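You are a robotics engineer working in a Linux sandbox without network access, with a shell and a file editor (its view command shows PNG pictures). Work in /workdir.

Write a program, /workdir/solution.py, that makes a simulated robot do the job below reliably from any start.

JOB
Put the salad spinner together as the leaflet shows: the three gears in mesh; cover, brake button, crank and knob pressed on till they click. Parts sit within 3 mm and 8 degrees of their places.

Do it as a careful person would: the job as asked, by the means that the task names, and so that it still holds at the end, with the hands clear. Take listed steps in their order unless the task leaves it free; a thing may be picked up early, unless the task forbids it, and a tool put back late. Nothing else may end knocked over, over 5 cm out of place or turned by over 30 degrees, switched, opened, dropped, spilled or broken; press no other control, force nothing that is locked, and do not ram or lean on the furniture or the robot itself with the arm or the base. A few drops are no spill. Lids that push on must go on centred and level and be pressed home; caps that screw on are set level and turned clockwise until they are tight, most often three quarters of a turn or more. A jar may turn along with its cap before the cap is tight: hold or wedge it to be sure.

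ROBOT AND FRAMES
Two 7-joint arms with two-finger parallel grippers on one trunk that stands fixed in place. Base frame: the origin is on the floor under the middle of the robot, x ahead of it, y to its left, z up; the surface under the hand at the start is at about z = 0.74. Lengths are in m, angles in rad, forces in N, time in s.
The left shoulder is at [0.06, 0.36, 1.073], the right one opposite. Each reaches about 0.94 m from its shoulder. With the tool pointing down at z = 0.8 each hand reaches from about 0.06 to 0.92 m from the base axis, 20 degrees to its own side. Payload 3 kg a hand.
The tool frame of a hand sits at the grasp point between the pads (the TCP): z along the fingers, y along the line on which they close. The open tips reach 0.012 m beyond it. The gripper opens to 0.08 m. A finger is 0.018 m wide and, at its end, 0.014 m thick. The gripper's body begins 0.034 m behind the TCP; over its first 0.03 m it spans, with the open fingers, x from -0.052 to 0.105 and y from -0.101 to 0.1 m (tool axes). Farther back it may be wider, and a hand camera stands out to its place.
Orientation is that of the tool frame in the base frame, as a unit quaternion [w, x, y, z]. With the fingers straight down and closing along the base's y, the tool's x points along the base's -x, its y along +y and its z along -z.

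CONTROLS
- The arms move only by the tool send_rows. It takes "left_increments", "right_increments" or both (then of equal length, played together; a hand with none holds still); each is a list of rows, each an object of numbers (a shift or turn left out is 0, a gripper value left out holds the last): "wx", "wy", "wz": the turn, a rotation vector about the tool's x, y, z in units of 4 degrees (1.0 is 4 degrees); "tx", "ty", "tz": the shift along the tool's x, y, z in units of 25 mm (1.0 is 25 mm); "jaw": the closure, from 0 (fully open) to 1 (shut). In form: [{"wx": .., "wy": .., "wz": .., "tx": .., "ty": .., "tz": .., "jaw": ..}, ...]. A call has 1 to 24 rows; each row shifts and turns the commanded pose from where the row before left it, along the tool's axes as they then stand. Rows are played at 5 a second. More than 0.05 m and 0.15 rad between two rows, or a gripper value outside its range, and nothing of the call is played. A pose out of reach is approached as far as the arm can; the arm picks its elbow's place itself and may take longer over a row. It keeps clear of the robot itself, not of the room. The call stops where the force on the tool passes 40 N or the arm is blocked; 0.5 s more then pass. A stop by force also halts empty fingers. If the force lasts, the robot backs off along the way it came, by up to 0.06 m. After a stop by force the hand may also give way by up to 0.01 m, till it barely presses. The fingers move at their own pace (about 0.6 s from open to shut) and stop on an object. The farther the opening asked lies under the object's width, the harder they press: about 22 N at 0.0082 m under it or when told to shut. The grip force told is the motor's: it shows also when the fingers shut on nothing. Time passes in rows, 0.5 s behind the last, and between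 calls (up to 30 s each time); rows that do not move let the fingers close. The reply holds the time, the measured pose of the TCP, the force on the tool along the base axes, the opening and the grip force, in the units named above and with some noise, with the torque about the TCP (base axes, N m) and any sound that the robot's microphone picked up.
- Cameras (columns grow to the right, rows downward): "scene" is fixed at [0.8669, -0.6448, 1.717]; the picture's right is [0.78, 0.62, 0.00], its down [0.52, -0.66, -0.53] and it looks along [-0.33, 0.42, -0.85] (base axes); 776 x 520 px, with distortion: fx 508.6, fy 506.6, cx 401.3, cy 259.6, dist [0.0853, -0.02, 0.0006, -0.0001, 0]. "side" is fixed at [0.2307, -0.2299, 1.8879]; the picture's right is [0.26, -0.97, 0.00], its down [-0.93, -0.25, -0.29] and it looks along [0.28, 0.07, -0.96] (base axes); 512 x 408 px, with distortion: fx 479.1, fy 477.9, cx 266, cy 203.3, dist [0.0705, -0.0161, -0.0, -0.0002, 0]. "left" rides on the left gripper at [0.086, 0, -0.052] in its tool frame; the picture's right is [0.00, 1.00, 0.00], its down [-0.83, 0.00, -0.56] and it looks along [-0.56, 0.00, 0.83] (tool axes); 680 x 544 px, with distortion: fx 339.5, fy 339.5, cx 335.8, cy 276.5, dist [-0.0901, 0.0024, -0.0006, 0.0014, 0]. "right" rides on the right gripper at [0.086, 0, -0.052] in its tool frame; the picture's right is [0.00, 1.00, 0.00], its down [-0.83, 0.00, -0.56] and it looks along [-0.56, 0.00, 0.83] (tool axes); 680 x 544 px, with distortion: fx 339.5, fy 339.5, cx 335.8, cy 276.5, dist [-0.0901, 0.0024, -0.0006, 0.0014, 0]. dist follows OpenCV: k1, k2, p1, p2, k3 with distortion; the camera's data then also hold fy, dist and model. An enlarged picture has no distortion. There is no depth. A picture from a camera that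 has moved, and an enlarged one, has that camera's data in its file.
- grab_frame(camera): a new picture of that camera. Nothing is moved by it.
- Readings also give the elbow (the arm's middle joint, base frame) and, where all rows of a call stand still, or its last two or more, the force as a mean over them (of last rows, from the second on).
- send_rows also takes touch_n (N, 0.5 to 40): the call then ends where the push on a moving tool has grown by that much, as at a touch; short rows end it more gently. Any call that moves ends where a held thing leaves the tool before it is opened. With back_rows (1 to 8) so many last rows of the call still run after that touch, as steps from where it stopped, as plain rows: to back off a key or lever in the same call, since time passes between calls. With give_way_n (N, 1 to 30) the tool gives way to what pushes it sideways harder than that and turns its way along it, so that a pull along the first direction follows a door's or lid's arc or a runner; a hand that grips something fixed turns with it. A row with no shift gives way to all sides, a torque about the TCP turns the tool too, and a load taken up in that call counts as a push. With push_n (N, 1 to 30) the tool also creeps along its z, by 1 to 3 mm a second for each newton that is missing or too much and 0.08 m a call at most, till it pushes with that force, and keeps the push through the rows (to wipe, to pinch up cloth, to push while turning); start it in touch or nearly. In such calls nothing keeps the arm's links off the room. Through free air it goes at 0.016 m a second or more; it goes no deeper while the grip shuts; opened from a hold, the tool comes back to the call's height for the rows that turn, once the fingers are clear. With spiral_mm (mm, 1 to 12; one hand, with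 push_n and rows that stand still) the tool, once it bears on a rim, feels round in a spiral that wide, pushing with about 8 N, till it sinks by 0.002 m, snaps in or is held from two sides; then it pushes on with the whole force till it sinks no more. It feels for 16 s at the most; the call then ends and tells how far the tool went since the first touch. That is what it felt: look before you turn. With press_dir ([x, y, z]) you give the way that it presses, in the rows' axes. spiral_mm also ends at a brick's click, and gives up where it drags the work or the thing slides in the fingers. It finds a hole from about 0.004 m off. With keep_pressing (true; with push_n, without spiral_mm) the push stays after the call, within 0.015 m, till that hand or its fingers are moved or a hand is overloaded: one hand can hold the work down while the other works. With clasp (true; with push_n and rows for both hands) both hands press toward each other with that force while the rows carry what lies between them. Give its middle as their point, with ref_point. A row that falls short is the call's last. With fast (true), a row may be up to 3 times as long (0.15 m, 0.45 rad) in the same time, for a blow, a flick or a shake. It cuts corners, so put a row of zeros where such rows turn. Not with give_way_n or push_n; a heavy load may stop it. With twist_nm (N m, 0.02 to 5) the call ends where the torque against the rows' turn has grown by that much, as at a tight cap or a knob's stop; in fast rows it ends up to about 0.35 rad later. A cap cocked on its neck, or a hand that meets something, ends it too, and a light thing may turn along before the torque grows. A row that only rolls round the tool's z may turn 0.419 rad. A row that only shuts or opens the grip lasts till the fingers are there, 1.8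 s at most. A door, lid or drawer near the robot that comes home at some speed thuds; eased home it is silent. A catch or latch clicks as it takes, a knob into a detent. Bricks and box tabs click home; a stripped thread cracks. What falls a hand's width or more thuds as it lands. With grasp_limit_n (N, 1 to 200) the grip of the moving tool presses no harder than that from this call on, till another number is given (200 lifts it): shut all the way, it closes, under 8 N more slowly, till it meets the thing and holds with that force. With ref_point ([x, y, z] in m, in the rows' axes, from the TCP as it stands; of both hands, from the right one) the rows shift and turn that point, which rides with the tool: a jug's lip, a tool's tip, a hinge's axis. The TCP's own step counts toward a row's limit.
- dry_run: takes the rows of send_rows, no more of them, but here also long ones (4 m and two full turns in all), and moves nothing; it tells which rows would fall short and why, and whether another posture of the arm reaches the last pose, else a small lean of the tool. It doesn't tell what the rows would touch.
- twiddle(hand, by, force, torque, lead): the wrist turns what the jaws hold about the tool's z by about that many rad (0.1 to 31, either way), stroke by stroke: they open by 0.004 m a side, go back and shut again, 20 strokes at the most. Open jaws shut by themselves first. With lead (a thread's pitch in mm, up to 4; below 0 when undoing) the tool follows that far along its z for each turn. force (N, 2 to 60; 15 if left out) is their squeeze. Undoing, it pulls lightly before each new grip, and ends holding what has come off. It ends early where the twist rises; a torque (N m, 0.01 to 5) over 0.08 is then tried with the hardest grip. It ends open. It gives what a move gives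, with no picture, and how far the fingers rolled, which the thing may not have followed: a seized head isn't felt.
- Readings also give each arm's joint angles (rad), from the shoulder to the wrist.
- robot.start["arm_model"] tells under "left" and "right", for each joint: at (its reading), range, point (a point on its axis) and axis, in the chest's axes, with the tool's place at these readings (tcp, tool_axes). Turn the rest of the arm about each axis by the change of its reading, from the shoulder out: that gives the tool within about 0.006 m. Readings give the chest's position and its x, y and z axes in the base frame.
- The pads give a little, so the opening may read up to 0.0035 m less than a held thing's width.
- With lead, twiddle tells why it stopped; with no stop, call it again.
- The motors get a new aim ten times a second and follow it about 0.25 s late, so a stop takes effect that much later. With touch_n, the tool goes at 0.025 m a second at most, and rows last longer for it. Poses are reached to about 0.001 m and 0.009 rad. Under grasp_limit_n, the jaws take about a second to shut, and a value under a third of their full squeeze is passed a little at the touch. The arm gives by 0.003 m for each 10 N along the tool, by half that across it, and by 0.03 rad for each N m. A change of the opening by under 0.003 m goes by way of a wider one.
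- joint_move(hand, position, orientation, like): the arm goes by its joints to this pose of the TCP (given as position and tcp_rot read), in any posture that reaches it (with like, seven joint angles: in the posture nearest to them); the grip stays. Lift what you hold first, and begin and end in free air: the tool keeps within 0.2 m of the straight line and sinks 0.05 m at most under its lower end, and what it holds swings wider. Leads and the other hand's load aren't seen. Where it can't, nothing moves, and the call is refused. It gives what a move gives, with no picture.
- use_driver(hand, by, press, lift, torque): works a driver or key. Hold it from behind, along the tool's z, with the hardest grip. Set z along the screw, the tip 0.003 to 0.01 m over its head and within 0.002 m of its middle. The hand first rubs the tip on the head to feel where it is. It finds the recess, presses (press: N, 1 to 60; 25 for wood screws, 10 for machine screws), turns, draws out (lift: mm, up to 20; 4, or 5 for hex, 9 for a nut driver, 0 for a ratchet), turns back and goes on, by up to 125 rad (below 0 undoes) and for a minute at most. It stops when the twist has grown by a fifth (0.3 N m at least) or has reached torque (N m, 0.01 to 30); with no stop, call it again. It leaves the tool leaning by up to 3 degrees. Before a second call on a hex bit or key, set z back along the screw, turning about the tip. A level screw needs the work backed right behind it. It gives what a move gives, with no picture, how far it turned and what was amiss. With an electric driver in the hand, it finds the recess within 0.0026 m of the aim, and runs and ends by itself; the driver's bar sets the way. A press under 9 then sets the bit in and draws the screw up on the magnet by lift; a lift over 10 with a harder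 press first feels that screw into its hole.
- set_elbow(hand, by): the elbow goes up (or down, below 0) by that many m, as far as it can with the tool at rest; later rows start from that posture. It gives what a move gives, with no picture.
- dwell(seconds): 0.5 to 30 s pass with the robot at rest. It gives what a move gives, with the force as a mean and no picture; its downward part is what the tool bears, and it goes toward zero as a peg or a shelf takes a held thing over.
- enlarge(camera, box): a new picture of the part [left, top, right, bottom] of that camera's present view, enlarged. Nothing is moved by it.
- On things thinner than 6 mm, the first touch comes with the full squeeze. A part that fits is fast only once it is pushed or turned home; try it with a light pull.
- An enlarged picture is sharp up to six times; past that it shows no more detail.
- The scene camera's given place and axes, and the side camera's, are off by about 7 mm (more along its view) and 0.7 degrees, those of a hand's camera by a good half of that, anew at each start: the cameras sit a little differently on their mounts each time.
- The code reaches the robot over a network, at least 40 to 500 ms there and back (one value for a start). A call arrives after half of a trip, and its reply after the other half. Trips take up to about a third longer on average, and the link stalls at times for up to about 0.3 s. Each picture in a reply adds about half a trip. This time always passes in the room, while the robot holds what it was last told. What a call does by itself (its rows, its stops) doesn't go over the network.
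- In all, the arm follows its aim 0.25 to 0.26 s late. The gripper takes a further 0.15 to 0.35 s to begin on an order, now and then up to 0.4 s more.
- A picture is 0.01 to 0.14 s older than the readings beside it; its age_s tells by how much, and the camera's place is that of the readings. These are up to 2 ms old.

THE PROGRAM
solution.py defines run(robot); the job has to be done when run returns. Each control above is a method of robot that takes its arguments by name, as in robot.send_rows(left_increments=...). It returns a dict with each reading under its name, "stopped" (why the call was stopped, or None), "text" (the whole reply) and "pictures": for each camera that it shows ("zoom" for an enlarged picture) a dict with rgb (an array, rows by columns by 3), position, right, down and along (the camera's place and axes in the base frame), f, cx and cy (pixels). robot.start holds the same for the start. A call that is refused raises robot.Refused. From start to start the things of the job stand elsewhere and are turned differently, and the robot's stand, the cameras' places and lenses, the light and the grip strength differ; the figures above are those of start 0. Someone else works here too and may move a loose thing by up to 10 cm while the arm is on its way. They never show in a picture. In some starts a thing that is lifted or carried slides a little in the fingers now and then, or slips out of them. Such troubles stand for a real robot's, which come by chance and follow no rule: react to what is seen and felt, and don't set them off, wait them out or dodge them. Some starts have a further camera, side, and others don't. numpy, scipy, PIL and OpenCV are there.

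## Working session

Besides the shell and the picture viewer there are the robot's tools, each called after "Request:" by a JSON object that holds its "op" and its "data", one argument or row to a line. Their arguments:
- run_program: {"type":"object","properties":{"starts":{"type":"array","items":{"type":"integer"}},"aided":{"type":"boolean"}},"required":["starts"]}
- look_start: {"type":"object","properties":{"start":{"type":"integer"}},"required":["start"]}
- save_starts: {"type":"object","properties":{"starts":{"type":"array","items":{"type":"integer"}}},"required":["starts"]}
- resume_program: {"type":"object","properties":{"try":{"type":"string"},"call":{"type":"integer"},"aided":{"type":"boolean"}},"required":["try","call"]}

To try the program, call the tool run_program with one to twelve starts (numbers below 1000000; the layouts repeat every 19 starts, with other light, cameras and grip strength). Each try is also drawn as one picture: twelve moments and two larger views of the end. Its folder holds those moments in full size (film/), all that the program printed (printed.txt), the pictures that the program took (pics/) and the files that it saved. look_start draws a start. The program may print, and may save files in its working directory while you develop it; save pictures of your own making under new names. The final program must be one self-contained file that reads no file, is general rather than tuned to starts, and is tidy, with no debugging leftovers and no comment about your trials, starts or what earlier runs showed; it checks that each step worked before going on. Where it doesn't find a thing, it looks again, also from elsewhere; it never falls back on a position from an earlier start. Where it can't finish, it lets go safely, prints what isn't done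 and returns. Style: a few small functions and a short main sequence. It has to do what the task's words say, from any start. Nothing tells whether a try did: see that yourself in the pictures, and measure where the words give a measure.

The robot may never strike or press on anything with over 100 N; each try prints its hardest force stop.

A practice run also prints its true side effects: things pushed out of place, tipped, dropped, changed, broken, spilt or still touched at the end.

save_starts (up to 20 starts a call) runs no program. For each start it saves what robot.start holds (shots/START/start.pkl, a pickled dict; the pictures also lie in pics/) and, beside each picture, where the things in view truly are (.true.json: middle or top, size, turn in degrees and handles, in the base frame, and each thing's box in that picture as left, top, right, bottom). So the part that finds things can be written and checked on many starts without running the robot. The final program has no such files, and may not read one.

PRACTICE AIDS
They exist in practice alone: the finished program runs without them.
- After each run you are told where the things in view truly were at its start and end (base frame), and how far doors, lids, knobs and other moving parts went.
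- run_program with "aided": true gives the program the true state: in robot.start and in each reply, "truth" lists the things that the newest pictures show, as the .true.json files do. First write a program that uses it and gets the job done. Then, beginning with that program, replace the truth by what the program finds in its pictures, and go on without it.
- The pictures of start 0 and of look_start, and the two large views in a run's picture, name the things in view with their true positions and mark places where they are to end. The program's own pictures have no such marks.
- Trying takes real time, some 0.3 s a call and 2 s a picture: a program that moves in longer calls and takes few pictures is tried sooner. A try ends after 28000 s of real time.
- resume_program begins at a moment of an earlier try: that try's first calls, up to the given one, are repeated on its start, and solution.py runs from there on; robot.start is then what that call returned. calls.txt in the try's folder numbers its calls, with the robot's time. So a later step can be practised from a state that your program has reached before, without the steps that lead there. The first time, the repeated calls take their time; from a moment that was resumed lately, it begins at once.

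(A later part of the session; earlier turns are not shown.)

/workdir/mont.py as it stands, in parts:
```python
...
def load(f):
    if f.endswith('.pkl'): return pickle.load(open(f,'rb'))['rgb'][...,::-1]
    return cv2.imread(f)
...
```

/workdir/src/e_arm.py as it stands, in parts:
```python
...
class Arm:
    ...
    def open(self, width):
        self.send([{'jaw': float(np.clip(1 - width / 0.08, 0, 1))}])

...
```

```bash
cd /workdir && cat > tr.sh <<'E'
#!/bin/sh
# tr.sh RUN START [before] [after] : context of setbacks
grep -B${3:-3} -A${4:-0} -E '!!|Traceback|Error' runs/$1_start$2/trace.txt | sed -E 's/the force on the tool changed.*/F/; s/true tilt/tt/; s/ +/ /g; s/stopped in row/row/' | cut -c1-175
E
chmod +x tr.sh; for s in 9 10 11; do echo "== $s"; ./tr.sh 010 $s 3; done; echo == 14;  ./tr.sh 010 14 3 | head -12
```

```text
== 9
 283 #165 dry: left hand would fall short: row 11, 12, 23, 24 (row 11: joint 1 at its end (1 is at the shoulder); short by 0.01 m and 0.0 rad; another posture of the
 283 #165 choose left 1 None None 0s
 289 #166 stopped in free_hand basket : row 21 (left hand): F
 292 #168 !! transfer basket the way was blocked
--
 384 #213 picked basket opening 20.9 off [-0.9 0. 0.2]
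 392 #218 choose right 1 tool tilt 30 lean 30 head 29 -> [ 540. -133.5 740.1] yaw 1.7 tilt 0.5 head 30 turn None [-5. -2.7 61.9] 0s
 407 #223 stopped in set_down basket : row 19 (right hand): F
 410 #225 !! transfer basket it has shifted in the fingers
--
 471 #268 ===== disc
 471 #269 choose right 26 tool tilt 15 lean 15 head 40 -> [ 718.7 -148.8 806.5] yaw 29.7 tilt 0.0 head 68 turn 0 [-0.7 -0.6 28.4] 0s
 479 #273 fit disc 1 moved [-1.3 4.4 0.7] yaw 1.9 tilt 0.2 q 0.75 | err [-0.4 0.4 0.6] tt 0 yaw 92
 482 #275 !! transfer disc it is no longer where it was seen
--
 799 #476 ===== cover
 799 #477 choose right 92 tool tilt 8 lean 0 head 61 -> [ 705.7 -173.2 831.9] yaw -118.1 tilt 0.0 head 21 turn 0 [-12.1 0. 40. ] 0s
 808 #481 fit cover 1 moved [-6.2 -0.5 -0.5] yaw 3.6 tilt 7.7 q 0.03 | err [39.6 81.2 8.5] tt 0 yaw -83
 811 #483 !! transfer cover it is no longer where it was seen
== 10
 761 #429 choose right 23 None None 0s
 768 #430 choose left 2 None None 0s
 768 #431 choose right 23 tool tilt 29 lean 60 head 1 -> [ 524.8 -160.2 754.6] yaw -26.7 tilt 15.0 head 150 turn None [-3. 0.2 17.8] 0s
 780 #437 !! transfer knob the way was blocked
--
 790 #444 choose right 23 None None 0s
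 798 #445 choose left 2 None None 0s
 798 #446 choose right 23 tool tilt 29 lean 60 head 1 -> [ 524.8 -160.2 754.6] yaw -26.7 tilt 15.0 head 150 turn None [-3. 0.2 17.8] 0s
 810 #452 !! transfer knob the way was blocked
== 11
 296 #153 dry: left hand would fall short: row 9, 10, 11, 12 (row 9: joint 1 at its end (1 is at the shoulder); short by 0.006 m and 0.0 rad; another posture of the 
 296 #153 choose left 1 None None 0s
 301 #154 stopped in free_hand basket : row 10 (left hand): F
 305 #156 !! transfer basket the way was blocked
--
 406 #210 picked disc opening 12.3 off [-0.2 -0. 0.5]
 409 #212 choose left 1 tool tilt 0 lean 0 head -64 -> [520.1 -6. 740.1] yaw 32.8 tilt 0.3 head -60 turn None [ 0. 0.2 29. ] 0s
 422 #216 stopped in set_down disc : row 19 (left hand): F
 426 #218 !! transfer disc the way was blocked
--
 582 #321 dry: left hand would fall short: row 11, 12 (row 11: joint 1 at its end (1 is at the shoulder); short by 0.01 m and 0.0 rad; another posture of the arm rea
 582 #321 choose left 1 None None 0s
 589 #322 stopped in free_hand small gear : row 20 (left hand): F
 593 #324 !! transfer small gear the way was blocked
--
 777 #439 dry: left hand would fall short: row 9, 10, 11, 12 (row 9: joint 1 at its end (1 is at the shoulder); short by 0.01 m and 0.0 rad; another posture of the a
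 777 #439 choose left 1 None None 0s
 784 #440 stopped in free_hand large gear : row 16 (left hand): F
 788 #442 !! transfer large gear the way was blocked
== 14
 549 #331 fit cover 2 moved [0.2 0.1 0.2] yaw -0.0 tilt 0.3 q 0.54 | err [ 0. -0.1 -0.1] tt 0 yaw -59
 549 #331 in place cover True [-0. -0.1 0.2] rel yaw -0.1
 549 #331 ===== brake button
 549 #331 !! transfer brake button there is no way to take hold of it
 556 #337 fit lid 2 moved [-0.3 -0. -0.4] yaw 0.1 tilt 0.3 q 0.71 | err [ 0.5 -0.1 -0.6] tt 0 yaw -59
 564 #343 search brake button r [ 676. -175.1 740.7] yaw -1.7 tilt 0.9 q 0.76 0s | err [ 0.1 -0.2 0.7] tt 0 yaw 156
 564 #343 !! transfer brake button there is no way to take hold of it
 572 #349 fit lid 2 moved [ 0.2 -0.2 0.4] yaw 0.0 tilt 0.1 q 0.74 | err [ 0.7 -0.2 -0.3] tt 0 yaw -59
 580 #355 search brake button r [ 675.6 -174.8 740.6] yaw -1.6 tilt 2.0 q 0.64 0s | err [-0.1 -0.1 0.7] tt 0 yaw 156
 580 #355 !! transfer brake button there is no way to take hold of it
 587 #361 fit lid 2 moved [-0.2 0.1 -0. ] yaw 0.0 tilt 0.1 q 0.76 | err [ 0.5 -0.1 -0.3] tt 0 yaw -59
 595 #367 search brake button r [ 676.1 -175. 740.7] yaw -3.8 tilt 1.1 q 0.73 0s | err [ 0.2 -0.1 0.7] tt 0 yaw 156
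```

```bash
cd /workdir && python3 - <<'E'
import pickle,numpy as np
np.set_printoptions(precision=2,suppress=True,linewidth=200)
def show(s,rng,side):
    L=pickle.load(open(f'runs/010_start{s}/log.pkl','rb'))
    for i in rng:
        n,k,r,tag=L[i]
        if n=='enlarge': continue
        print(s,i,n,tag,len(k.get(side+'_increments',[])),r.get(side+'_position'),r.get(side+'_joint angles'),r.get('stopped'),r['text'][:400].replace('\n',' ') if n=='dry_run' else [l for l in r['text'].split('\n') if 'short' in l or 'reach' in l])
show(11,range(140,151),'left')
show(10,range(431,437),'right')
L=pickle.load(open(f'runs/010_start11/log.pkl','rb')); print([j['range'] for j in L[0][2]['arm_model']['left']['joints']] if 'joints' in L[0][2]['arm_model']['left'] else L[0][2]['arm_model'])
E
sed -n '/===== basket/,/!!/p' runs/010_start11/trace.txt | cut -c1-150 | head -8
```

```text
11 140 send_rows insert basket 8 [0.7045, 0.0109, 0.9093] [2.854, -1.454, -1.606, 1.307, -1.456, 1.56, 0.01] None ['left hand out of reach, approached as far as the arm can: row 4 (row 4: joint 1 at its end (1 is at the shoulder); short by 0.004 m and 0.0 rad)']
11 141 send_rows insert basket 13 [0.7049, 0.0102, 0.9049] [2.857, -1.459, -1.611, 1.304, -1.459, 1.555, 0.009] None ['left hand out of reach, approached as far as the arm can: row 2 (row 2: joint 1 at its end (1 is at the shoulder); short by 0.003 m and 0.0 rad)']
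11 142 dry_run choose 24 None None None left hand would fall short: row 9, 11 (row 9: joint 1 at its end (1 is at the shoulder); short by 0.006 m and 0.0 rad; another posture of the arm reaches the last pose)
11 143 dry_run choose 24 None None None left hand would fall short: row 9, 11 (row 9: joint 1 at its end (1 is at the shoulder); short by 0.006 m and 0.0 rad; another posture of the arm reaches the last pose)
11 144 dry_run choose 24 None None None left hand would fall short: row 9, 10, 11, 12 (row 9: joint 1 at its end (1 is at the shoulder); short by 0.006 m and 0.0 rad; another posture of the arm reaches the last pose)
11 145 dry_run choose 24 None None None left hand would fall short: row 9, 10, 11, 12 (row 9: joint 1 at its end (1 is at the shoulder); short by 0.006 m and 0.0 rad; another posture of the arm reaches the last pose)
11 146 dry_run choose 24 None None None left hand would fall short: row 9, 10, 11, 12 (row 9: joint 1 at its end (1 is at the shoulder); short by 0.006 m and 0.0 rad; another posture of the arm reaches the last pose)
11 147 dry_run choose 24 None None None left hand would fall short: row 9, 10, 11, 12 (row 9: joint 1 at its end (1 is at the shoulder); short by 0.006 m and 0.0 rad; another posture of the arm reaches the last pose)
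11 148 dry_run choose 24 None None None left hand would fall short: row 9, 11 (row 9: joint 1 at its end (1 is at the shoulder); short by 0.006 m and 0.0 rad; another posture of the arm reaches the last pose)
11 149 dry_run choose 24 None None None left hand would fall short: row 9, 10, 11, 12 (row 9: joint 1 at its end (1 is at the shoulder); short by 0.006 m and 0.0 rad; another posture of the arm reaches the last pose)
11 150 dry_run choose 24 None None None left hand would fall short: row 9, 10, 11, 12 (row 9: joint 1 at its end (1 is at the shoulder); short by 0.006 m and 0.0 rad; another posture of the arm reaches the last pose)
10 431 dry_run choose 24 None None None every row is in reach
10 432 send_rows pick knob 1 [0.3477, -0.5002, 1.0541] [-0.038, -0.773, -0.387, 2.759, -0.304, 1.138, -0.192] None []
10 433 send_rows pick knob 11 [0.4656, -0.3666, 0.8477] [0.654, 0.271, -0.784, 2.916, -0.457, -0.541, 0.389] None []
10 434 send_rows pick knob 5 [0.4645, -0.3719, 0.85] [0.653, 0.253, -0.799, 2.92, -0.461, -0.525, 0.37] None []
10 435 send_rows pick knob 10 [0.4656, -0.3702, 0.8242] [-0.164, 0.297, 0.124, 2.909, 0.003, -0.565, -0.079] None ['right hand out of reach, approached as far as the arm can: row 5 (row 5: joint 6 at its end (1 is at the shoulder); short by 0.003 m and 0.0 rad)']
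10 436 send_rows free_hand knob 1 [0.4655, -0.3701, 0.8235] [-0.162, 0.298, 0.12, 2.909, 0.0, -0.565, -0.077] None []
{'left': {'at': [0.11886, -0.24853, 0.14329, 2.42147, 0.04276, 0.96656, 0.23318], 'range': [[-2.86234, 2.86234], [-1.72788, 1.72788], [-2.86234, 2.86234], [0.10472, 3.03687], [-2.86234, 2.86234], [-0.57596, 3.12414], [-3.64774, 2.07694]], 'point': [[0.06, 0.36, 0.0], [0.06, 0.36, 0.0], [-0.0172, 0.3692, 0.3063], [0.06, 0.3481, 0.3264], [0.4122, 0.2607, 0.1761], [0.4122, 0.2607, 0.1761], [0.4978, 0.2404, 0.0691]], 'axis': [[0.0, 0.0, -1.0], [0.1185, 0.993, 0.0], [0.2442, -0.0292, -0.9693], [0.2548, 0.9664, 0.0351], [-0.8006, 0.1904, 0.5681], [0.2314, 0.9729, 0.0], [0.0001, 0.0, 1.0]], 'slides': [False, False, False, False, False, False, False], 'tcp': [0.4978, 0.2404, -0.0309], 'tool_axes': [[-1.0, 0.0003, 0.0001], [0.0003, 1.0, 0.0], [-0.0001, 0.0, -1.0]]}, 'right': {'at': [0.14347, -0.0644, 0.08779, 2.04937, 0.00611, 1.15646, 0.22899], 'range': [[-2.86234, 2.86234], [-1.72788, 1.72788], [-2.86234, 2.86234], [0.10472, 3.03687], [-2.86234, 2.86234], [-0.57596, 3.12414], [-3.64774, 2.07694]], 'point': [[0.06, -0.36, 0.0], [0.06, -0.36, 0.0], [0.0399, -0.3629, 0.3153], [0.12, -0.344, 0.3206], [0.4946, -0.2564, 0.2416], [0.4946, -0.2564, 0.2416], [0.5803, -0.2365, 0.1346]], 'axis': [[0.0, 0.0, 1.0], [-0.1429, 0.9897, 0.0], [-0.0638, -0.0092, 0.9979], [-0.2289, 0.9734, -0.0056], [0.8916, 0.2073, -0.4025], [-0.2265, 0.974, 0.0], [0.0, 0.0, -1.0]], 'slides': [False, False, False, False, False, False, False], 'tcp': [0.5803, -0.2365, 0.0346], 'tool_axes': [[-1.0, 0.0004, 0.0], [0.0004, 1.0, 0.0], [0.0, 0.0, -1.0]]}}
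  257 #118  ===== basket
  262 #120  choose left 96 tool tilt 0 lean 0 head -50 -> [688.9 -45.1 749.3] yaw 29.8 tilt 0.0 head -61 turn 30 [ 0.   0.  57.5] 0s
  268 #123    fit basket 1 moved [-0.3  0.5 -0.3] yaw -0.0 tilt 0.1 q 0.55 | err [-0.   0.1 -1.1] true tilt 0 yaw 42
  280 #131  picked basket opening 21.0 off [-1.1 -0.  -0.2]
  296 #142     dry: left hand would fall short: row 9, 11 (row 9: joint 1 at its end (1 is at the shoulder); short by 0.006 m and 0.0 rad; another pos
  296 #143     dry: left hand would fall short: row 9, 11 (row 9: joint 1 at its end (1 is at the shoulder); short by 0.006 m and 0.0 rad; another pos
  296 #144     dry: left hand would fall short: row 9, 10, 11, 12 (row 9: joint 1 at its end (1 is at the shoulder); short by 0.006 m and 0.0 rad; ano
  296 #145     dry: left hand would fall short: row 9, 10, 11, 12 (row 9: joint 1 at its end (1 is at the shoulder); short by 0.006 m and 0.0 rad; ano
```

```bash
cd /workdir && python3 - <<'E'
import pickle,numpy as np,glob
np.set_printoptions(precision=2,suppress=True,linewidth=200)
L=pickle.load(open(f'runs/010_start11/log.pkl','rb'))
for i in range(0,142):
    n,k,r,tag=L[i]
    if len(k.get('left_increments',[]))>7 and n=='send_rows': print(i,tag,np.array(r['left_position']),np.array(r['left_joint angles']),np.array(r['left_elbow']))
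for d in sorted(glob.glob('runs/010_*')):
    L=pickle.load(open(d+'/log.pkl','rb')); o=d[5:]
    for s in('left','right'):
        J=np.array([r[s+'_joint angles'] for n,k,r,t in L if s+'_elbow' in r]); E=np.array([r[s+'_elbow'] for n,k,r,t in L if s+'_elbow' in r])
        o+=f' {s[0]}: elbow z min {E[:,2].min():.2f} |j1| {np.abs(J[:,0]).max():.1f} |j3| {np.abs(J[:,2]).max():.1f} j6 {J[:,5].min():.1f} n_oor {sum(s+" hand out of reach" in r["text"] for n,k,r,t in L)}'
    print(o)
E
```

```text
3 survey [0.74 0.3  1.11] [ 0.04  0.53  0.06  1.19 -0.01  1.57  0.09] [0.29 0.35 1.3 ]
5 survey [0.5  0.5  1.09] [-0.17 -0.06 -0.1   2.04 -0.09  1.5  -0.24] [0.12 0.38 1.39]
16 calibrate [0.7  0.18 1.02] [ 0.22  0.53  0.14  1.42 -0.23  1.39 -0.64] [0.28 0.3  1.31]
19 calibrate [0.7  0.11 0.9 ] [ 0.37  0.65  0.15  1.62 -0.8   1.01 -1.12] [0.3  0.26 1.27]
22 calibrate [0.77 0.22 0.89] [-0.23  0.9   0.51  1.28 -0.06  1.17 -1.93] [0.35 0.39 1.21]
25 calibrate [0.74 0.14 0.92] [-0.14  0.65  0.54  1.69 -0.57  0.74 -2.48] [0.31 0.35 1.28]
28 calibrate [0.65 0.14 0.89] [ 0.32  0.38  0.04  2.13 -0.11  0.35  0.19] [0.25 0.3  1.34]
31 calibrate [0.35 0.5  1.05] [-0.01 -0.78 -0.41  2.76 -0.32  1.14 -0.17] [-0.11  0.4   1.35]
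55 find basket [0.81 0.38 0.93] [ 0.21  0.78 -0.28  1.32  0.04  1.03 -1.76] [0.34 0.33 1.24]
58 find basket [0.75 0.38 0.91] [ 0.35  0.59 -0.44  1.74  0.42  0.77 -0.65] [0.29 0.31 1.29]
61 find large gear [0.58 0.44 0.88] [ 0.44  0.33 -0.57  2.21  0.08  0.76 -0.87] [0.23 0.33 1.35]
64 find large gear [0.56 0.4  0.88] [ 0.78  0.25 -0.8   2.47  0.24  0.4   0.48] [0.2  0.31 1.36]
66 find idler gear [0.35 0.5  1.05] [ 0.39 -0.97 -0.76  2.73 -0.64  1.28  0.1 ] [-0.13  0.5   1.3 ]
75 find brake button [0.58 0.29 0.88] [ 1.09  0.46 -0.92  2.23  0.35  0.77 -1.12] [0.21 0.23 1.34]
78 find brake button [0.54 0.26 0.87] [ 1.47  0.46 -1.15  2.48  0.76  0.47  0.05] [0.15 0.2  1.34]
80 find brake button [0.35 0.5  1.05] [ 2.03  0.85 -2.52  2.75  0.49  1.19 -0.88] [0.01 0.16 1.33]
89 find small gear [0.57 0.29 0.88] [ 1.11  0.44 -0.94  2.24  0.34  0.78 -1.11] [0.2  0.23 1.34]
92 find small gear [0.54 0.26 0.87] [ 1.49  0.46 -1.17  2.47  0.78  0.48  0.04] [0.15 0.2  1.34]
94 find cover [0.35 0.5  1.05] [ 2.06  0.85 -2.55  2.75  0.47  1.19 -0.86] [0.01 0.17 1.33]
122 pick basket [0.81 0.36 0.84] [ 2.62 -1.11 -2.31  1.23 -0.83  1.15 -0.51] [0.36 0.46 1.16]
129 pick basket [0.81 0.36 0.81] [ 2.61 -1.2  -2.28  1.2  -0.91  1.13 -0.5 ] [0.36 0.46 1.14]
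132 insert basket [0.71 0.01 0.91] [ 2.86 -1.47 -1.58  1.3  -1.47  1.59 -0.03] [0.38 0.37 1.1 ]
133 insert basket [0.71 0.01 0.91] [ 2.86 -1.45 -1.61  1.3  -1.44  1.57 -0.02] [0.39 0.37 1.11]
134 insert basket [0.7  0.01 0.91] [ 2.86 -1.47 -1.58  1.3  -1.48  1.59 -0.02] [0.38 0.37 1.1 ]
135 insert basket [0.7  0.01 0.91] [ 2.85 -1.5  -1.55  1.3  -1.51  1.61 -0.02] [0.39 0.37 1.1 ]
136 insert basket [0.7  0.01 0.91] [ 2.86 -1.45 -1.6   1.3  -1.45  1.57 -0.01] [0.38 0.37 1.11]
137 insert basket [0.7  0.01 0.91] [ 2.86 -1.45 -1.6   1.3  -1.45  1.57 -0.01] [0.38 0.37 1.11]
138 insert basket [0.7  0.01 0.91] [ 2.86 -1.45 -1.61  1.3  -1.45  1.57 -0.  ] [0.38 0.37 1.11]
139 insert basket [0.7  0.01 0.91] [ 2.86 -1.45 -1.61  1.29 -1.45  1.57 -0.01] [0.38 0.37 1.11]
140 insert basket [0.7  0.01 0.91] [ 2.85 -1.45 -1.61  1.31 -1.46  1.56  0.01] [0.39 0.37 1.1 ]
141 insert basket [0.7  0.01 0.9 ] [ 2.86 -1.46 -1.61  1.3  -1.46  1.55  0.01] [0.39 0.37 1.1 ]
010_start10 l: elbow z min 1.19 |j1| 2.0 |j3| 2.5 j6 -0.4 n_oor 0 r: elbow z min 1.17 |j1| 1.9 |j3| 2.3 j6 -0.6 n_oor 2
010_start11 l: elbow z min 1.07 |j1| 2.9 |j3| 2.5 j6 0.3 n_oor 15 r: elbow z min 1.15 |j1| 2.4 |j3| 2.7 j6 0.1 n_oor 0
010_start12 l: elbow z min 1.24 |j1| 0.9 |j3| 0.8 j6 0.3 n_oor 0 r: elbow z min 1.22 |j1| 2.6 |j3| 2.6 j6 0.2 n_oor 0
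010_start14 l: elbow z min 1.24 |j1| 0.9 |j3| 0.5 j6 0.1 n_oor 0 r: elbow z min 1.08 |j1| 2.6 |j3| 2.5 j6 0.3 n_oor 0
010_start18 l: elbow z min 1.20 |j1| 2.6 |j3| 2.3 j6 0.3 n_oor 0 r: elbow z min 1.11 |j1| 2.7 |j3| 2.3 j6 0.2 n_oor 0
010_start2 l: elbow z min 1.14 |j1| 2.6 |j3| 2.3 j6 0.2 n_oor 0 r: elbow z min 1.22 |j1| 2.4 |j3| 2.2 j6 0.1 n_oor 0
010_start8 l: elbow z min 1.09 |j1| 2.6 |j3| 2.3 j6 0.2 n_oor 0 r: elbow z min 1.09 |j1| 2.6 |j3| 2.3 j6 0.3 n_oor 0
010_start9 l: elbow z min 1.06 |j1| 2.9 |j3| 2.5 j6 0.4 n_oor 18 r: elbow z min 1.12 |j1| 1.0 |j3| 1.0 j6 -0.4 n_oor 0
```

```bash
cd /workdir && ls && cat mk.sh && wc -l src/*.py && cat src/a_geometry.py src/b_shape.py src/d_parts.py
```

```text
M5.pkl
M5b.pkl
MT7.pkl
build.py
dev.py
devload.py
devlog.py
devwrap.py
dimfit.py
dims.py
ed.py
exp1.py
exp2.py
exp3.py
fake.py
lib0.py
mk.sh
mont.py
pics
runs
shots
solution.py
src
start0
summ.py
t1.py
t10.py
t11.py
t12.py
t13.py
t14.py
t15.py
t2.py
t3.py
t4.py
t5.py
t6.py
t7.py
t8.py
t9.py
tr.sh
v
#!/bin/sh
# mk.sh dev | final
cd /workdir
F="src/a_geometry.py src/b_shape.py src/d_parts.py src/c_fit.py src/g_search.py src/e_arm.py src/f_survey.py src/h_bench.py src/i_find.py src/j_plan.py src/k_hands.py"
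if [ "$1" = dev ]; then shift; python3 build.py $F devwrap.py "$@"; else python3 build.py $F; fi
python3 -c "import ast;ast.parse(open('solution.py').read())" && python3 -m pyflakes solution.py 2>/dev/null; wc -l solution.py
   88 src/a_geometry.py
  101 src/b_shape.py
  180 src/c_fit.py
  120 src/d_parts.py
  130 src/e_arm.py
   90 src/f_survey.py
   56 src/g_search.py
  112 src/h_bench.py
  145 src/i_find.py
  109 src/j_plan.py
  188 src/k_hands.py
 1319 total
"""Assembles the salad spinner in the leaflet's order.

Every part is described by a small solid model. The hand cameras find a part by fitting the model's
edges to enlarged pictures: on the table, again in the fingers, and once more in its place.
Poses are 4 x 4 matrices in the base frame; a part's origin is the middle of its foot, z up.
"""
import contextlib
import functools
import itertools
from dataclasses import dataclass
from operator import itemgetter

import cv2
import numpy as np
from scipy.spatial.transform import Rotation

MM = 0.001
DEG = np.pi / 180
UP = np.array([0.0, 0.0, 1.0])
TABLE, BOARD = 0.74, 0.012  # height of the table, thickness of the boards on it
first, second = itemgetter(0), itemgetter(1)


class Setback(Exception):
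    """A step did not go as planned."""


# ---------------------------------------------------------------- poses

def pose(shift=(0, 0, 0), turn=(0, 0, 0)):
    """The pose with this shift and this rotation vector."""
    T = np.eye(4)
    T[:3, :3] = cv2.Rodrigues(np.array(turn, float))[0]
    T[:3, 3] = shift
    return T


def spin(angle):
    return pose(turn=(0, 0, angle))


def pitch(angle):
    return pose(turn=(0, angle, 0))


def rise(height):
    return pose((0, 0, height))


def inv(T):
    out = np.eye(4)
    out[:3, :3] = T[:3, :3].T
    out[:3, 3] = -T[:3, :3].T @ T[:3, 3]
    return out


def apply(T, points):
    return np.asarray(points, float) @ T[:3, :3].T + T[:3, 3]


def unit(v):
    return v / np.maximum(np.linalg.norm(v, axis=-1, keepdims=True), 1e-12)


def turn_of(T):
    return Rotation.from_matrix(T[:3, :3]).as_rotvec()


def yaw_of(T):
    return np.arctan2(T[1, 0] - T[0, 1], T[0, 0] + T[1, 1])


def angle_between(a, b):
    return np.arccos(np.clip(unit(a) @ unit(b), -1, 1))


def tilt_of(T):
    return angle_between(T[:3, 2], UP)


def distance(A, B):
    return np.linalg.norm(A[:3, 3] - B[:3, 3])


def wrap(angle, period=2 * np.pi):
    return (angle + period / 2) % period - period / 2


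# ---------------------------------------------------------------- solid models

def loft(outlines, heights, at=(0, 0), turn=0.0):
    """A convex solid from outlines (mm, anticlockwise) stacked at these heights."""
    rings = [np.c_[np.array(o, float), np.full(len(o), z)] for o, z in zip(outlines, heights)]
    return apply(pose((*at, 0), (0, 0, turn)), rings) * MM


def lathe(profile, at=(0, 0), sides=40):
    """A round or regular solid from (height, radius to the flats) pairs."""
    a = (np.arange(sides) + 0.5) * 2 * np.pi / sides
    ring = np.c_[np.cos(a), np.sin(a)] / np.cos(np.pi / sides) ** (1 if sides < 9 else 0.33)
    return loft([ring * r for _, r in profile], [z for z, _ in profile], at)


def block(x0, x1, y0, y1, z0, z1):
    return loft([[(x0, y0), (x1, y0), (x1, y1), (x0, y1)]] * 2, (z0, z1))


def edges_of(solid):
    """Every edge of a solid as (one end, other end, normal of one face, normal of the other)."""
    ahead = np.roll(solid, -1, 1)
    if len(solid) == 1:
        up = np.broadcast_to(UP, solid.shape)
        return np.stack([solid, ahead, up, unit(np.cross(UP, ahead - solid)) * 1e-3 + up * 1e-3], 2).reshape(-1, 4, 3)
    sides = unit(np.cross(ahead[1:] - solid[:-1], solid[1:] - ahead[:-1]))
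    cap = np.broadcast_to(UP, (1, *solid.shape[1:]))
    level = np.stack([solid, ahead, np.concatenate([-cap, sides]), np.concatenate([sides, cap])], 2)
    steep = np.stack([solid[:-1], solid[1:], np.roll(sides, 1, 1), sides], 2)
    return np.concatenate([level.reshape(-1, 4, 3), steep.reshape(-1, 4, 3)])


def surface(solid, step):
    """Points all over a solid's faces (or along a line), at most a step apart."""
    def filled(a, b):
        return np.linspace(a, b, 2 + int(np.linalg.norm(a - b, axis=-1).max() / step))
    rings = filled(solid, np.roll(solid, -1, 1)).swapaxes(0, 1)
    if len(solid) > 1:
        rings = [0 * rings[0] + solid[0].mean(0), *rings, 0 * rings[0] + solid[-1].mean(0)]
        rings = np.concatenate([filled(a, b) for a, b in zip(rings, rings[1:])])
    points = rings.reshape(-1, 3)
    return points[np.unique(np.rint(points / step * 1.4), axis=0, return_index=True)[1]]


class Shape:
    """Convex solids, plus lines (rims of holes, wires) and clear solids, which hide nothing."""

    def __init__(self, solids, lines=(), clear=(), step=1.0, hue=None):
        self.solids, self.pieces, self.hue = solids, [*solids, *clear, *lines], hue
        groups = [edges_of(s) for s in self.pieces]
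        edges = np.concatenate(groups)
        glass = np.concatenate([np.full(len(g), i >= len(self.solids)) for i, g in enumerate(groups)])
        length = np.linalg.norm(edges[:, 1] - edges[:, 0], axis=1)
        count = np.maximum(np.rint(length / (step * MM)), length > 0.1 * MM).astype(int)
        self.index = np.repeat(np.arange(len(edges)), count)
        self.share = np.concatenate([(np.arange(n) + 0.5) / max(n, 1) for n in count])[:, None]
        e = edges[self.index]
        self.points = e[:, 0] + self.share * (e[:, 1] - e[:, 0])
        self.tangents = unit(e[:, 1] - e[:, 0])
        self.normals = e[:, 2:]
        self.crease = (e[:, 2] * e[:, 3]).sum(1) < np.cos(25 * DEG)
        self.glass = glass[self.index]
        self.hulls = [self.hull(s) for s in self.solids]
        corners = np.concatenate([s.reshape(-1, 3) for s in self.pieces])
        self.middle = (corners.min(0) + corners.max(0)) / 2
        self.radius = np.linalg.norm(corners - self.middle, axis=1).max()

    def cloud(self):
        return np.concatenate([surface(piece, max(1.1 * MM, self.radius / 70)) for piece in self.pieces])

    @staticmethod
    def hull(solid):
        corners = solid.reshape(-1, 3)
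        normals = np.unique(edges_of(solid)[:, 2:].reshape(-1, 3).round(4), axis=0)
        middle = (corners.min(0) + corners.max(0)) / 2
        reach = np.linalg.norm(corners - middle, axis=1).max()
        return normals, (corners @ normals.T).max(0) - 0.12 * MM, middle, reach

    def hides(self, points, eye):
        """Which points cannot be seen from the eye (all in the shape's frame)."""
        rays = eye - points
        way = unit(rays)
        hidden = np.zeros(len(points), bool)
        for normals, offsets, middle, reach in self.hulls:
            near = np.flatnonzero(~hidden & (np.linalg.norm(np.cross(middle - points, way), axis=1) < reach))
            slope = rays[near] @ normals.T
            cut = (offsets - points[near] @ normals.T) / np.where(np.abs(slope) < 1e-9, 1e-9, slope)
            enter = np.where(slope <= -1e-9, cut, 0).max(1, initial=0)
            hidden[near] = enter < np.where(slope > -1e-9, cut, 1).min(1, initial=1)
        return hidden

    def seen(self, eye):
        """Indices of the edge points that show from the eye, and whether each lies on an outline."""
        facing = np.einsum('nkj,nj->nk', self.normals, eye - self.points) > 0
        outline = facing[:, 0] != facing[:, 1]
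        shown = np.flatnonzero(outline | self.crease & (facing[:, 0] | self.glass))
        shown = shown[~self.hides(self.points[shown], eye)]
        return shown, outline[shown]


# ---------------------------------------------------------------- the parts (measures in mm)

SQUARE = np.array([(-1, -1), (1, -1), (1, 1), (-1, 1)])
IDLER_AT, LARGE_AT, SOCKET_AT = (15.8, 19.08), (46, 0), (-54, 0)


def toothed(count, phase):
    """A gear's body and its teeth, which are bevelled on both faces."""
    pitch = 1.1 * count
    root, tip = pitch - 3.05, pitch + 1.87
    full = [(root, -1.6), (pitch, -1.33), (tip, -0.42), (tip, 0.42), (pitch, 1.33), (root, 1.6)]
    ridge = [(x, y) for y, xs in ((-0.15, (root, pitch, tip - 0.9)), (0.15, (tip - 0.9, pitch, root))) for x in xs]
    teeth = [loft([ridge, full, full, ridge], (0, 1.55, 7.45, 9), turn=phase * DEG + 2 * np.pi * k / count)
             for k in range(count)]
    return [lathe([(0, pitch - 2.75), (9, pitch - 2.75)]), *teeth]


def circle(height, radius, at=(0, 0), sides=96):
    return lathe([(height, radius)], at, sides)


def lid_shape():
    solids = [lathe([(0, 70), (6.1, 70)]), lathe([(6.1, 87), (9.4, 87)], sides=96), lathe([(9.4, 11), (19.9, 11)]),
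              lathe([(9.4, 9), (17.75, 9)], SOCKET_AT)]
    for at in (IDLER_AT, LARGE_AT):
        solids += [lathe([(9.4, 8), (19.9, 8)], at, 32), lathe([(19.9, 3.43), (28.2, 3.43), (31, 1.9)], at, 20)]
    for x, y in SQUARE:
        clip = [SQUARE * 3.66, SQUARE * 3.66, SQUARE * 2.5 - (1.2 * x, 1.2 * y)]
        solids.append(loft(clip, (9.4, 12.9, 16.4), (28 + 45.8 * x, 34.77 * y)))
    return Shape(solids, [circle(19.9, 6.75, sides=24), circle(17.75, 6.2, SOCKET_AT, 24)], step=2)


def spins(degrees):
    return [spin(a * DEG) for a in degrees]


def grip(height, width, angles=None, x=0, roll=0):
    """A way to hold a part: the pads' middle, its width there, and the tool's turns (None: any) about its axis."""
    return pose((x * MM, 0, height * MM), (roll * DEG, 0, 0)), width * MM, angles


@dataclass(eq=False)
class Part:
    name: str
    shape: Shape
    marks: list  # its look from afar: patches (hue, radius, height) and rings (None, radius, height)
    grips: list = ()
    base: 'Part' = None  # the part that it sits on,
    seat: tuple = (0, 0, 0)  # where on it,
    fits: range = range(0, 360, 30)  # and with which turns
    mate: tuple = None  # the part that sets its turn: (part, ratio of their turns, step at which that repeats)
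    sink: float = 12  # how far it slides on
    clicks: tuple = None  # where to press it, if it clicks on
    turns: range = (0,)  # turns to try in a search
    twins: list = (np.eye(4),)  # poses in which it looks nearly the same
    most_tilt: float = 180  # beyond this it looks as it does upright


BOWL = Part(
    'bowl',
    Shape([lathe([(4.5, 16), (7.7, 16)]), lathe([(7.7, 4.8), (13, 4.8), (17.8, 2.1)], sides=20)],
          [circle(87.75, 84.95), circle(87.75, 81.9), circle(0.6, 53.5), circle(0.6, 60.3)], step=2.5),
    [(None, 84, 88), (None, 57, 1), (None, 16, 7)], most_tilt=10)
BASKET = Part(
    'basket',
    Shape([lathe([(0, 16.1), (2.5, 16.1)]), lathe([(9, 10.9), (57.5, 10.9)]), lathe([(57.5, 7.9), (64.2, 7.9), (67.8, 5.8)], sides=6)],
          [circle(64, 74.05), circle(64, 71.62), circle(13.5, 65.9), *(circle(2.75, r, sides=32) for r in (25.7, 28.1, 37.6, 40, 50.6, 53))], step=2.5),
    [(None, 73, 64), (None, 50, 5)], [grip(54, 21.8)], BOWL, (0, 0, 8.3), twins=spins(range(0, 60, 6)))
DISC = Part(
    'disc',
    Shape([lathe([(7.9, 68.9), (10.75, 68.9)], sides=96), lathe([(0, 14.65), (13.4, 14.65)]),
           lathe([(13.4, 6.3), (34.3, 6.3), (35, 5.3)], sides=24),
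           lathe([(35, 3.5), (42.5, 3.5), (45.7, 2.2)], sides=4)], step=1.5, hue='green'),
    [('green', 69, 10)], [grip(25, 12.6)], BASKET, (0, 0, 57.7), range(0, 360, 60), twins=spins(range(0, 90, 6)))
LID = Part(
    'lid', lid_shape(), [(None, 87, 9), (None, 10, 18)], [grip(19, 22, range(5, 360, 15))],
    DISC, (0, 0, 15.5), range(0, 360, 90), sink=31, twins=spins(range(0, 360, 4)))
SMALL = Part(
    'small gear', Shape(toothed(10, 14.37), [circle(z, 3.96, sides=4) for z in (0, 9)], step=0.8, hue='red'),
    [('red', 12, 7)], [grip(9.5, 25, np.arange(14.37, 360, 36))], LID, (0, 0, 20), (90, 270), (DISC, 1, 90),
    turns=range(0, 36, 9), twins=spins(range(0, 180, 36)), most_tilt=90)
IDLER = Part(
    'idler gear', Shape(toothed(12, 5.37), [circle(z, 3.8, sides=24) for z in (0, 9)], step=0.8, hue='blue'),
    [('blue', 14, 7)], [grip(9.5, 29.5, np.arange(20.37, 360, 30))], LID, (*IDLER_AT, 20), mate=(SMALL, -10 / 12, 30),
    turns=range(0, 30, 10), most_tilt=90)
LARGE = Part(
    'large gear',
    Shape([*toothed(20, 8.13), lathe([(9, 6.43), (28.7, 6.43), (29.1, 5.7)], sides=24),
           lathe([(29.1, 3.93), (37.7, 3.93), (40.1, 2.4)], sides=4)], hue='yellow'),
    [('yellow', 23, 10)], [grip(20, 12.9), grip(4.5, 47.2)], LID, (*LARGE_AT, 20), range(0, 360, 90), (IDLER, -12 / 20, 18),
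    turns=range(0, 18, 6), twins=spins(range(0, 90, 18)))
COVER = Part(
    'cover',
    Shape([lathe([(27.05, 12.05), (37, 12.05), (38.1, 11.2)], (-12.1, 0))], [circle(27.05, 7.3, (18, 0), 24)],
          [block(-52.45, 52.45, -41.42, 41.42, 0, 27.05)], step=2, hue='green'),
    [('green', 12, 35)], [grip(36.5, 24, x=-12.1)], LID, (28, 0, 9.4), (0,), sink=27, clicks=(0, 28, 27),
    turns=range(0, 360, 15), twins=spins((0, 180)))
BUTTON = Part(
    'brake button',
    Shape([lathe([(0, 4.05), (1.5, 4.8), (8.36, 4.8)], sides=24), lathe([(8.36, 10.85), (20, 10.85), (22.1, 8.8)])],
          step=0.8, hue='red'),
    [('red', 12, 16)], [grip(17.5, 21.7)], LID, (*SOCKET_AT, 9.5), sink=9, clicks=(0, 0, 22))
CRANK = Part(
    'crank',
    Shape([lathe([(0, 11), (12.8, 11)]), block(0, 36, -7.5, 7.5, 0, 7.4), lathe([(0, 9), (8.26, 9)], (36, 0), 32),
           lathe([(8.26, 3.9), (23.8, 3.9), (25.85, 2.1)], (36, 0), 20)],
          [circle(z, 4.34, sides=4) for z in (0, 12.8)], hue='green'),
    [('green', 18, 8)], [grip(9.5, 22, (-15, 0, 15, 165, 180, 195)), grip(19, 7.8, x=36), grip(6.4, 12.8, (0, 180), roll=90)],
    LARGE, (0, 0, 29.1), range(0, 360, 90), clicks=(0, 0, 13), turns=range(0, 360, 15),
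    twins=spins(range(0, 360, 3)))
KNOB = Part(
    'knob',
    Shape([lathe([(0, 10), (3.7, 12), (24.9, 12), (27.7, 9.4)])], [circle(0, 4.2, sides=24), circle(19.3, 12, sides=40)], step=0.8),
    [(None, 13, 18)], [grip(16, 24)], CRANK, (36, 0, 8.26), sink=18, clicks=(0, 0, 28),
    twins=(np.eye(4), pose((0, 0, 27.7 * MM), (np.pi, 0, 0))))

STEPS = BASKET, DISC, LID, SMALL, IDLER, LARGE, COVER, BUTTON, CRANK, KNOB
LEAFLET = Shape([loft([SQUARE * (96, 210) + (96, 0), SQUARE * (2, 210) + (155, 0)], (0, 265))], step=3)
```

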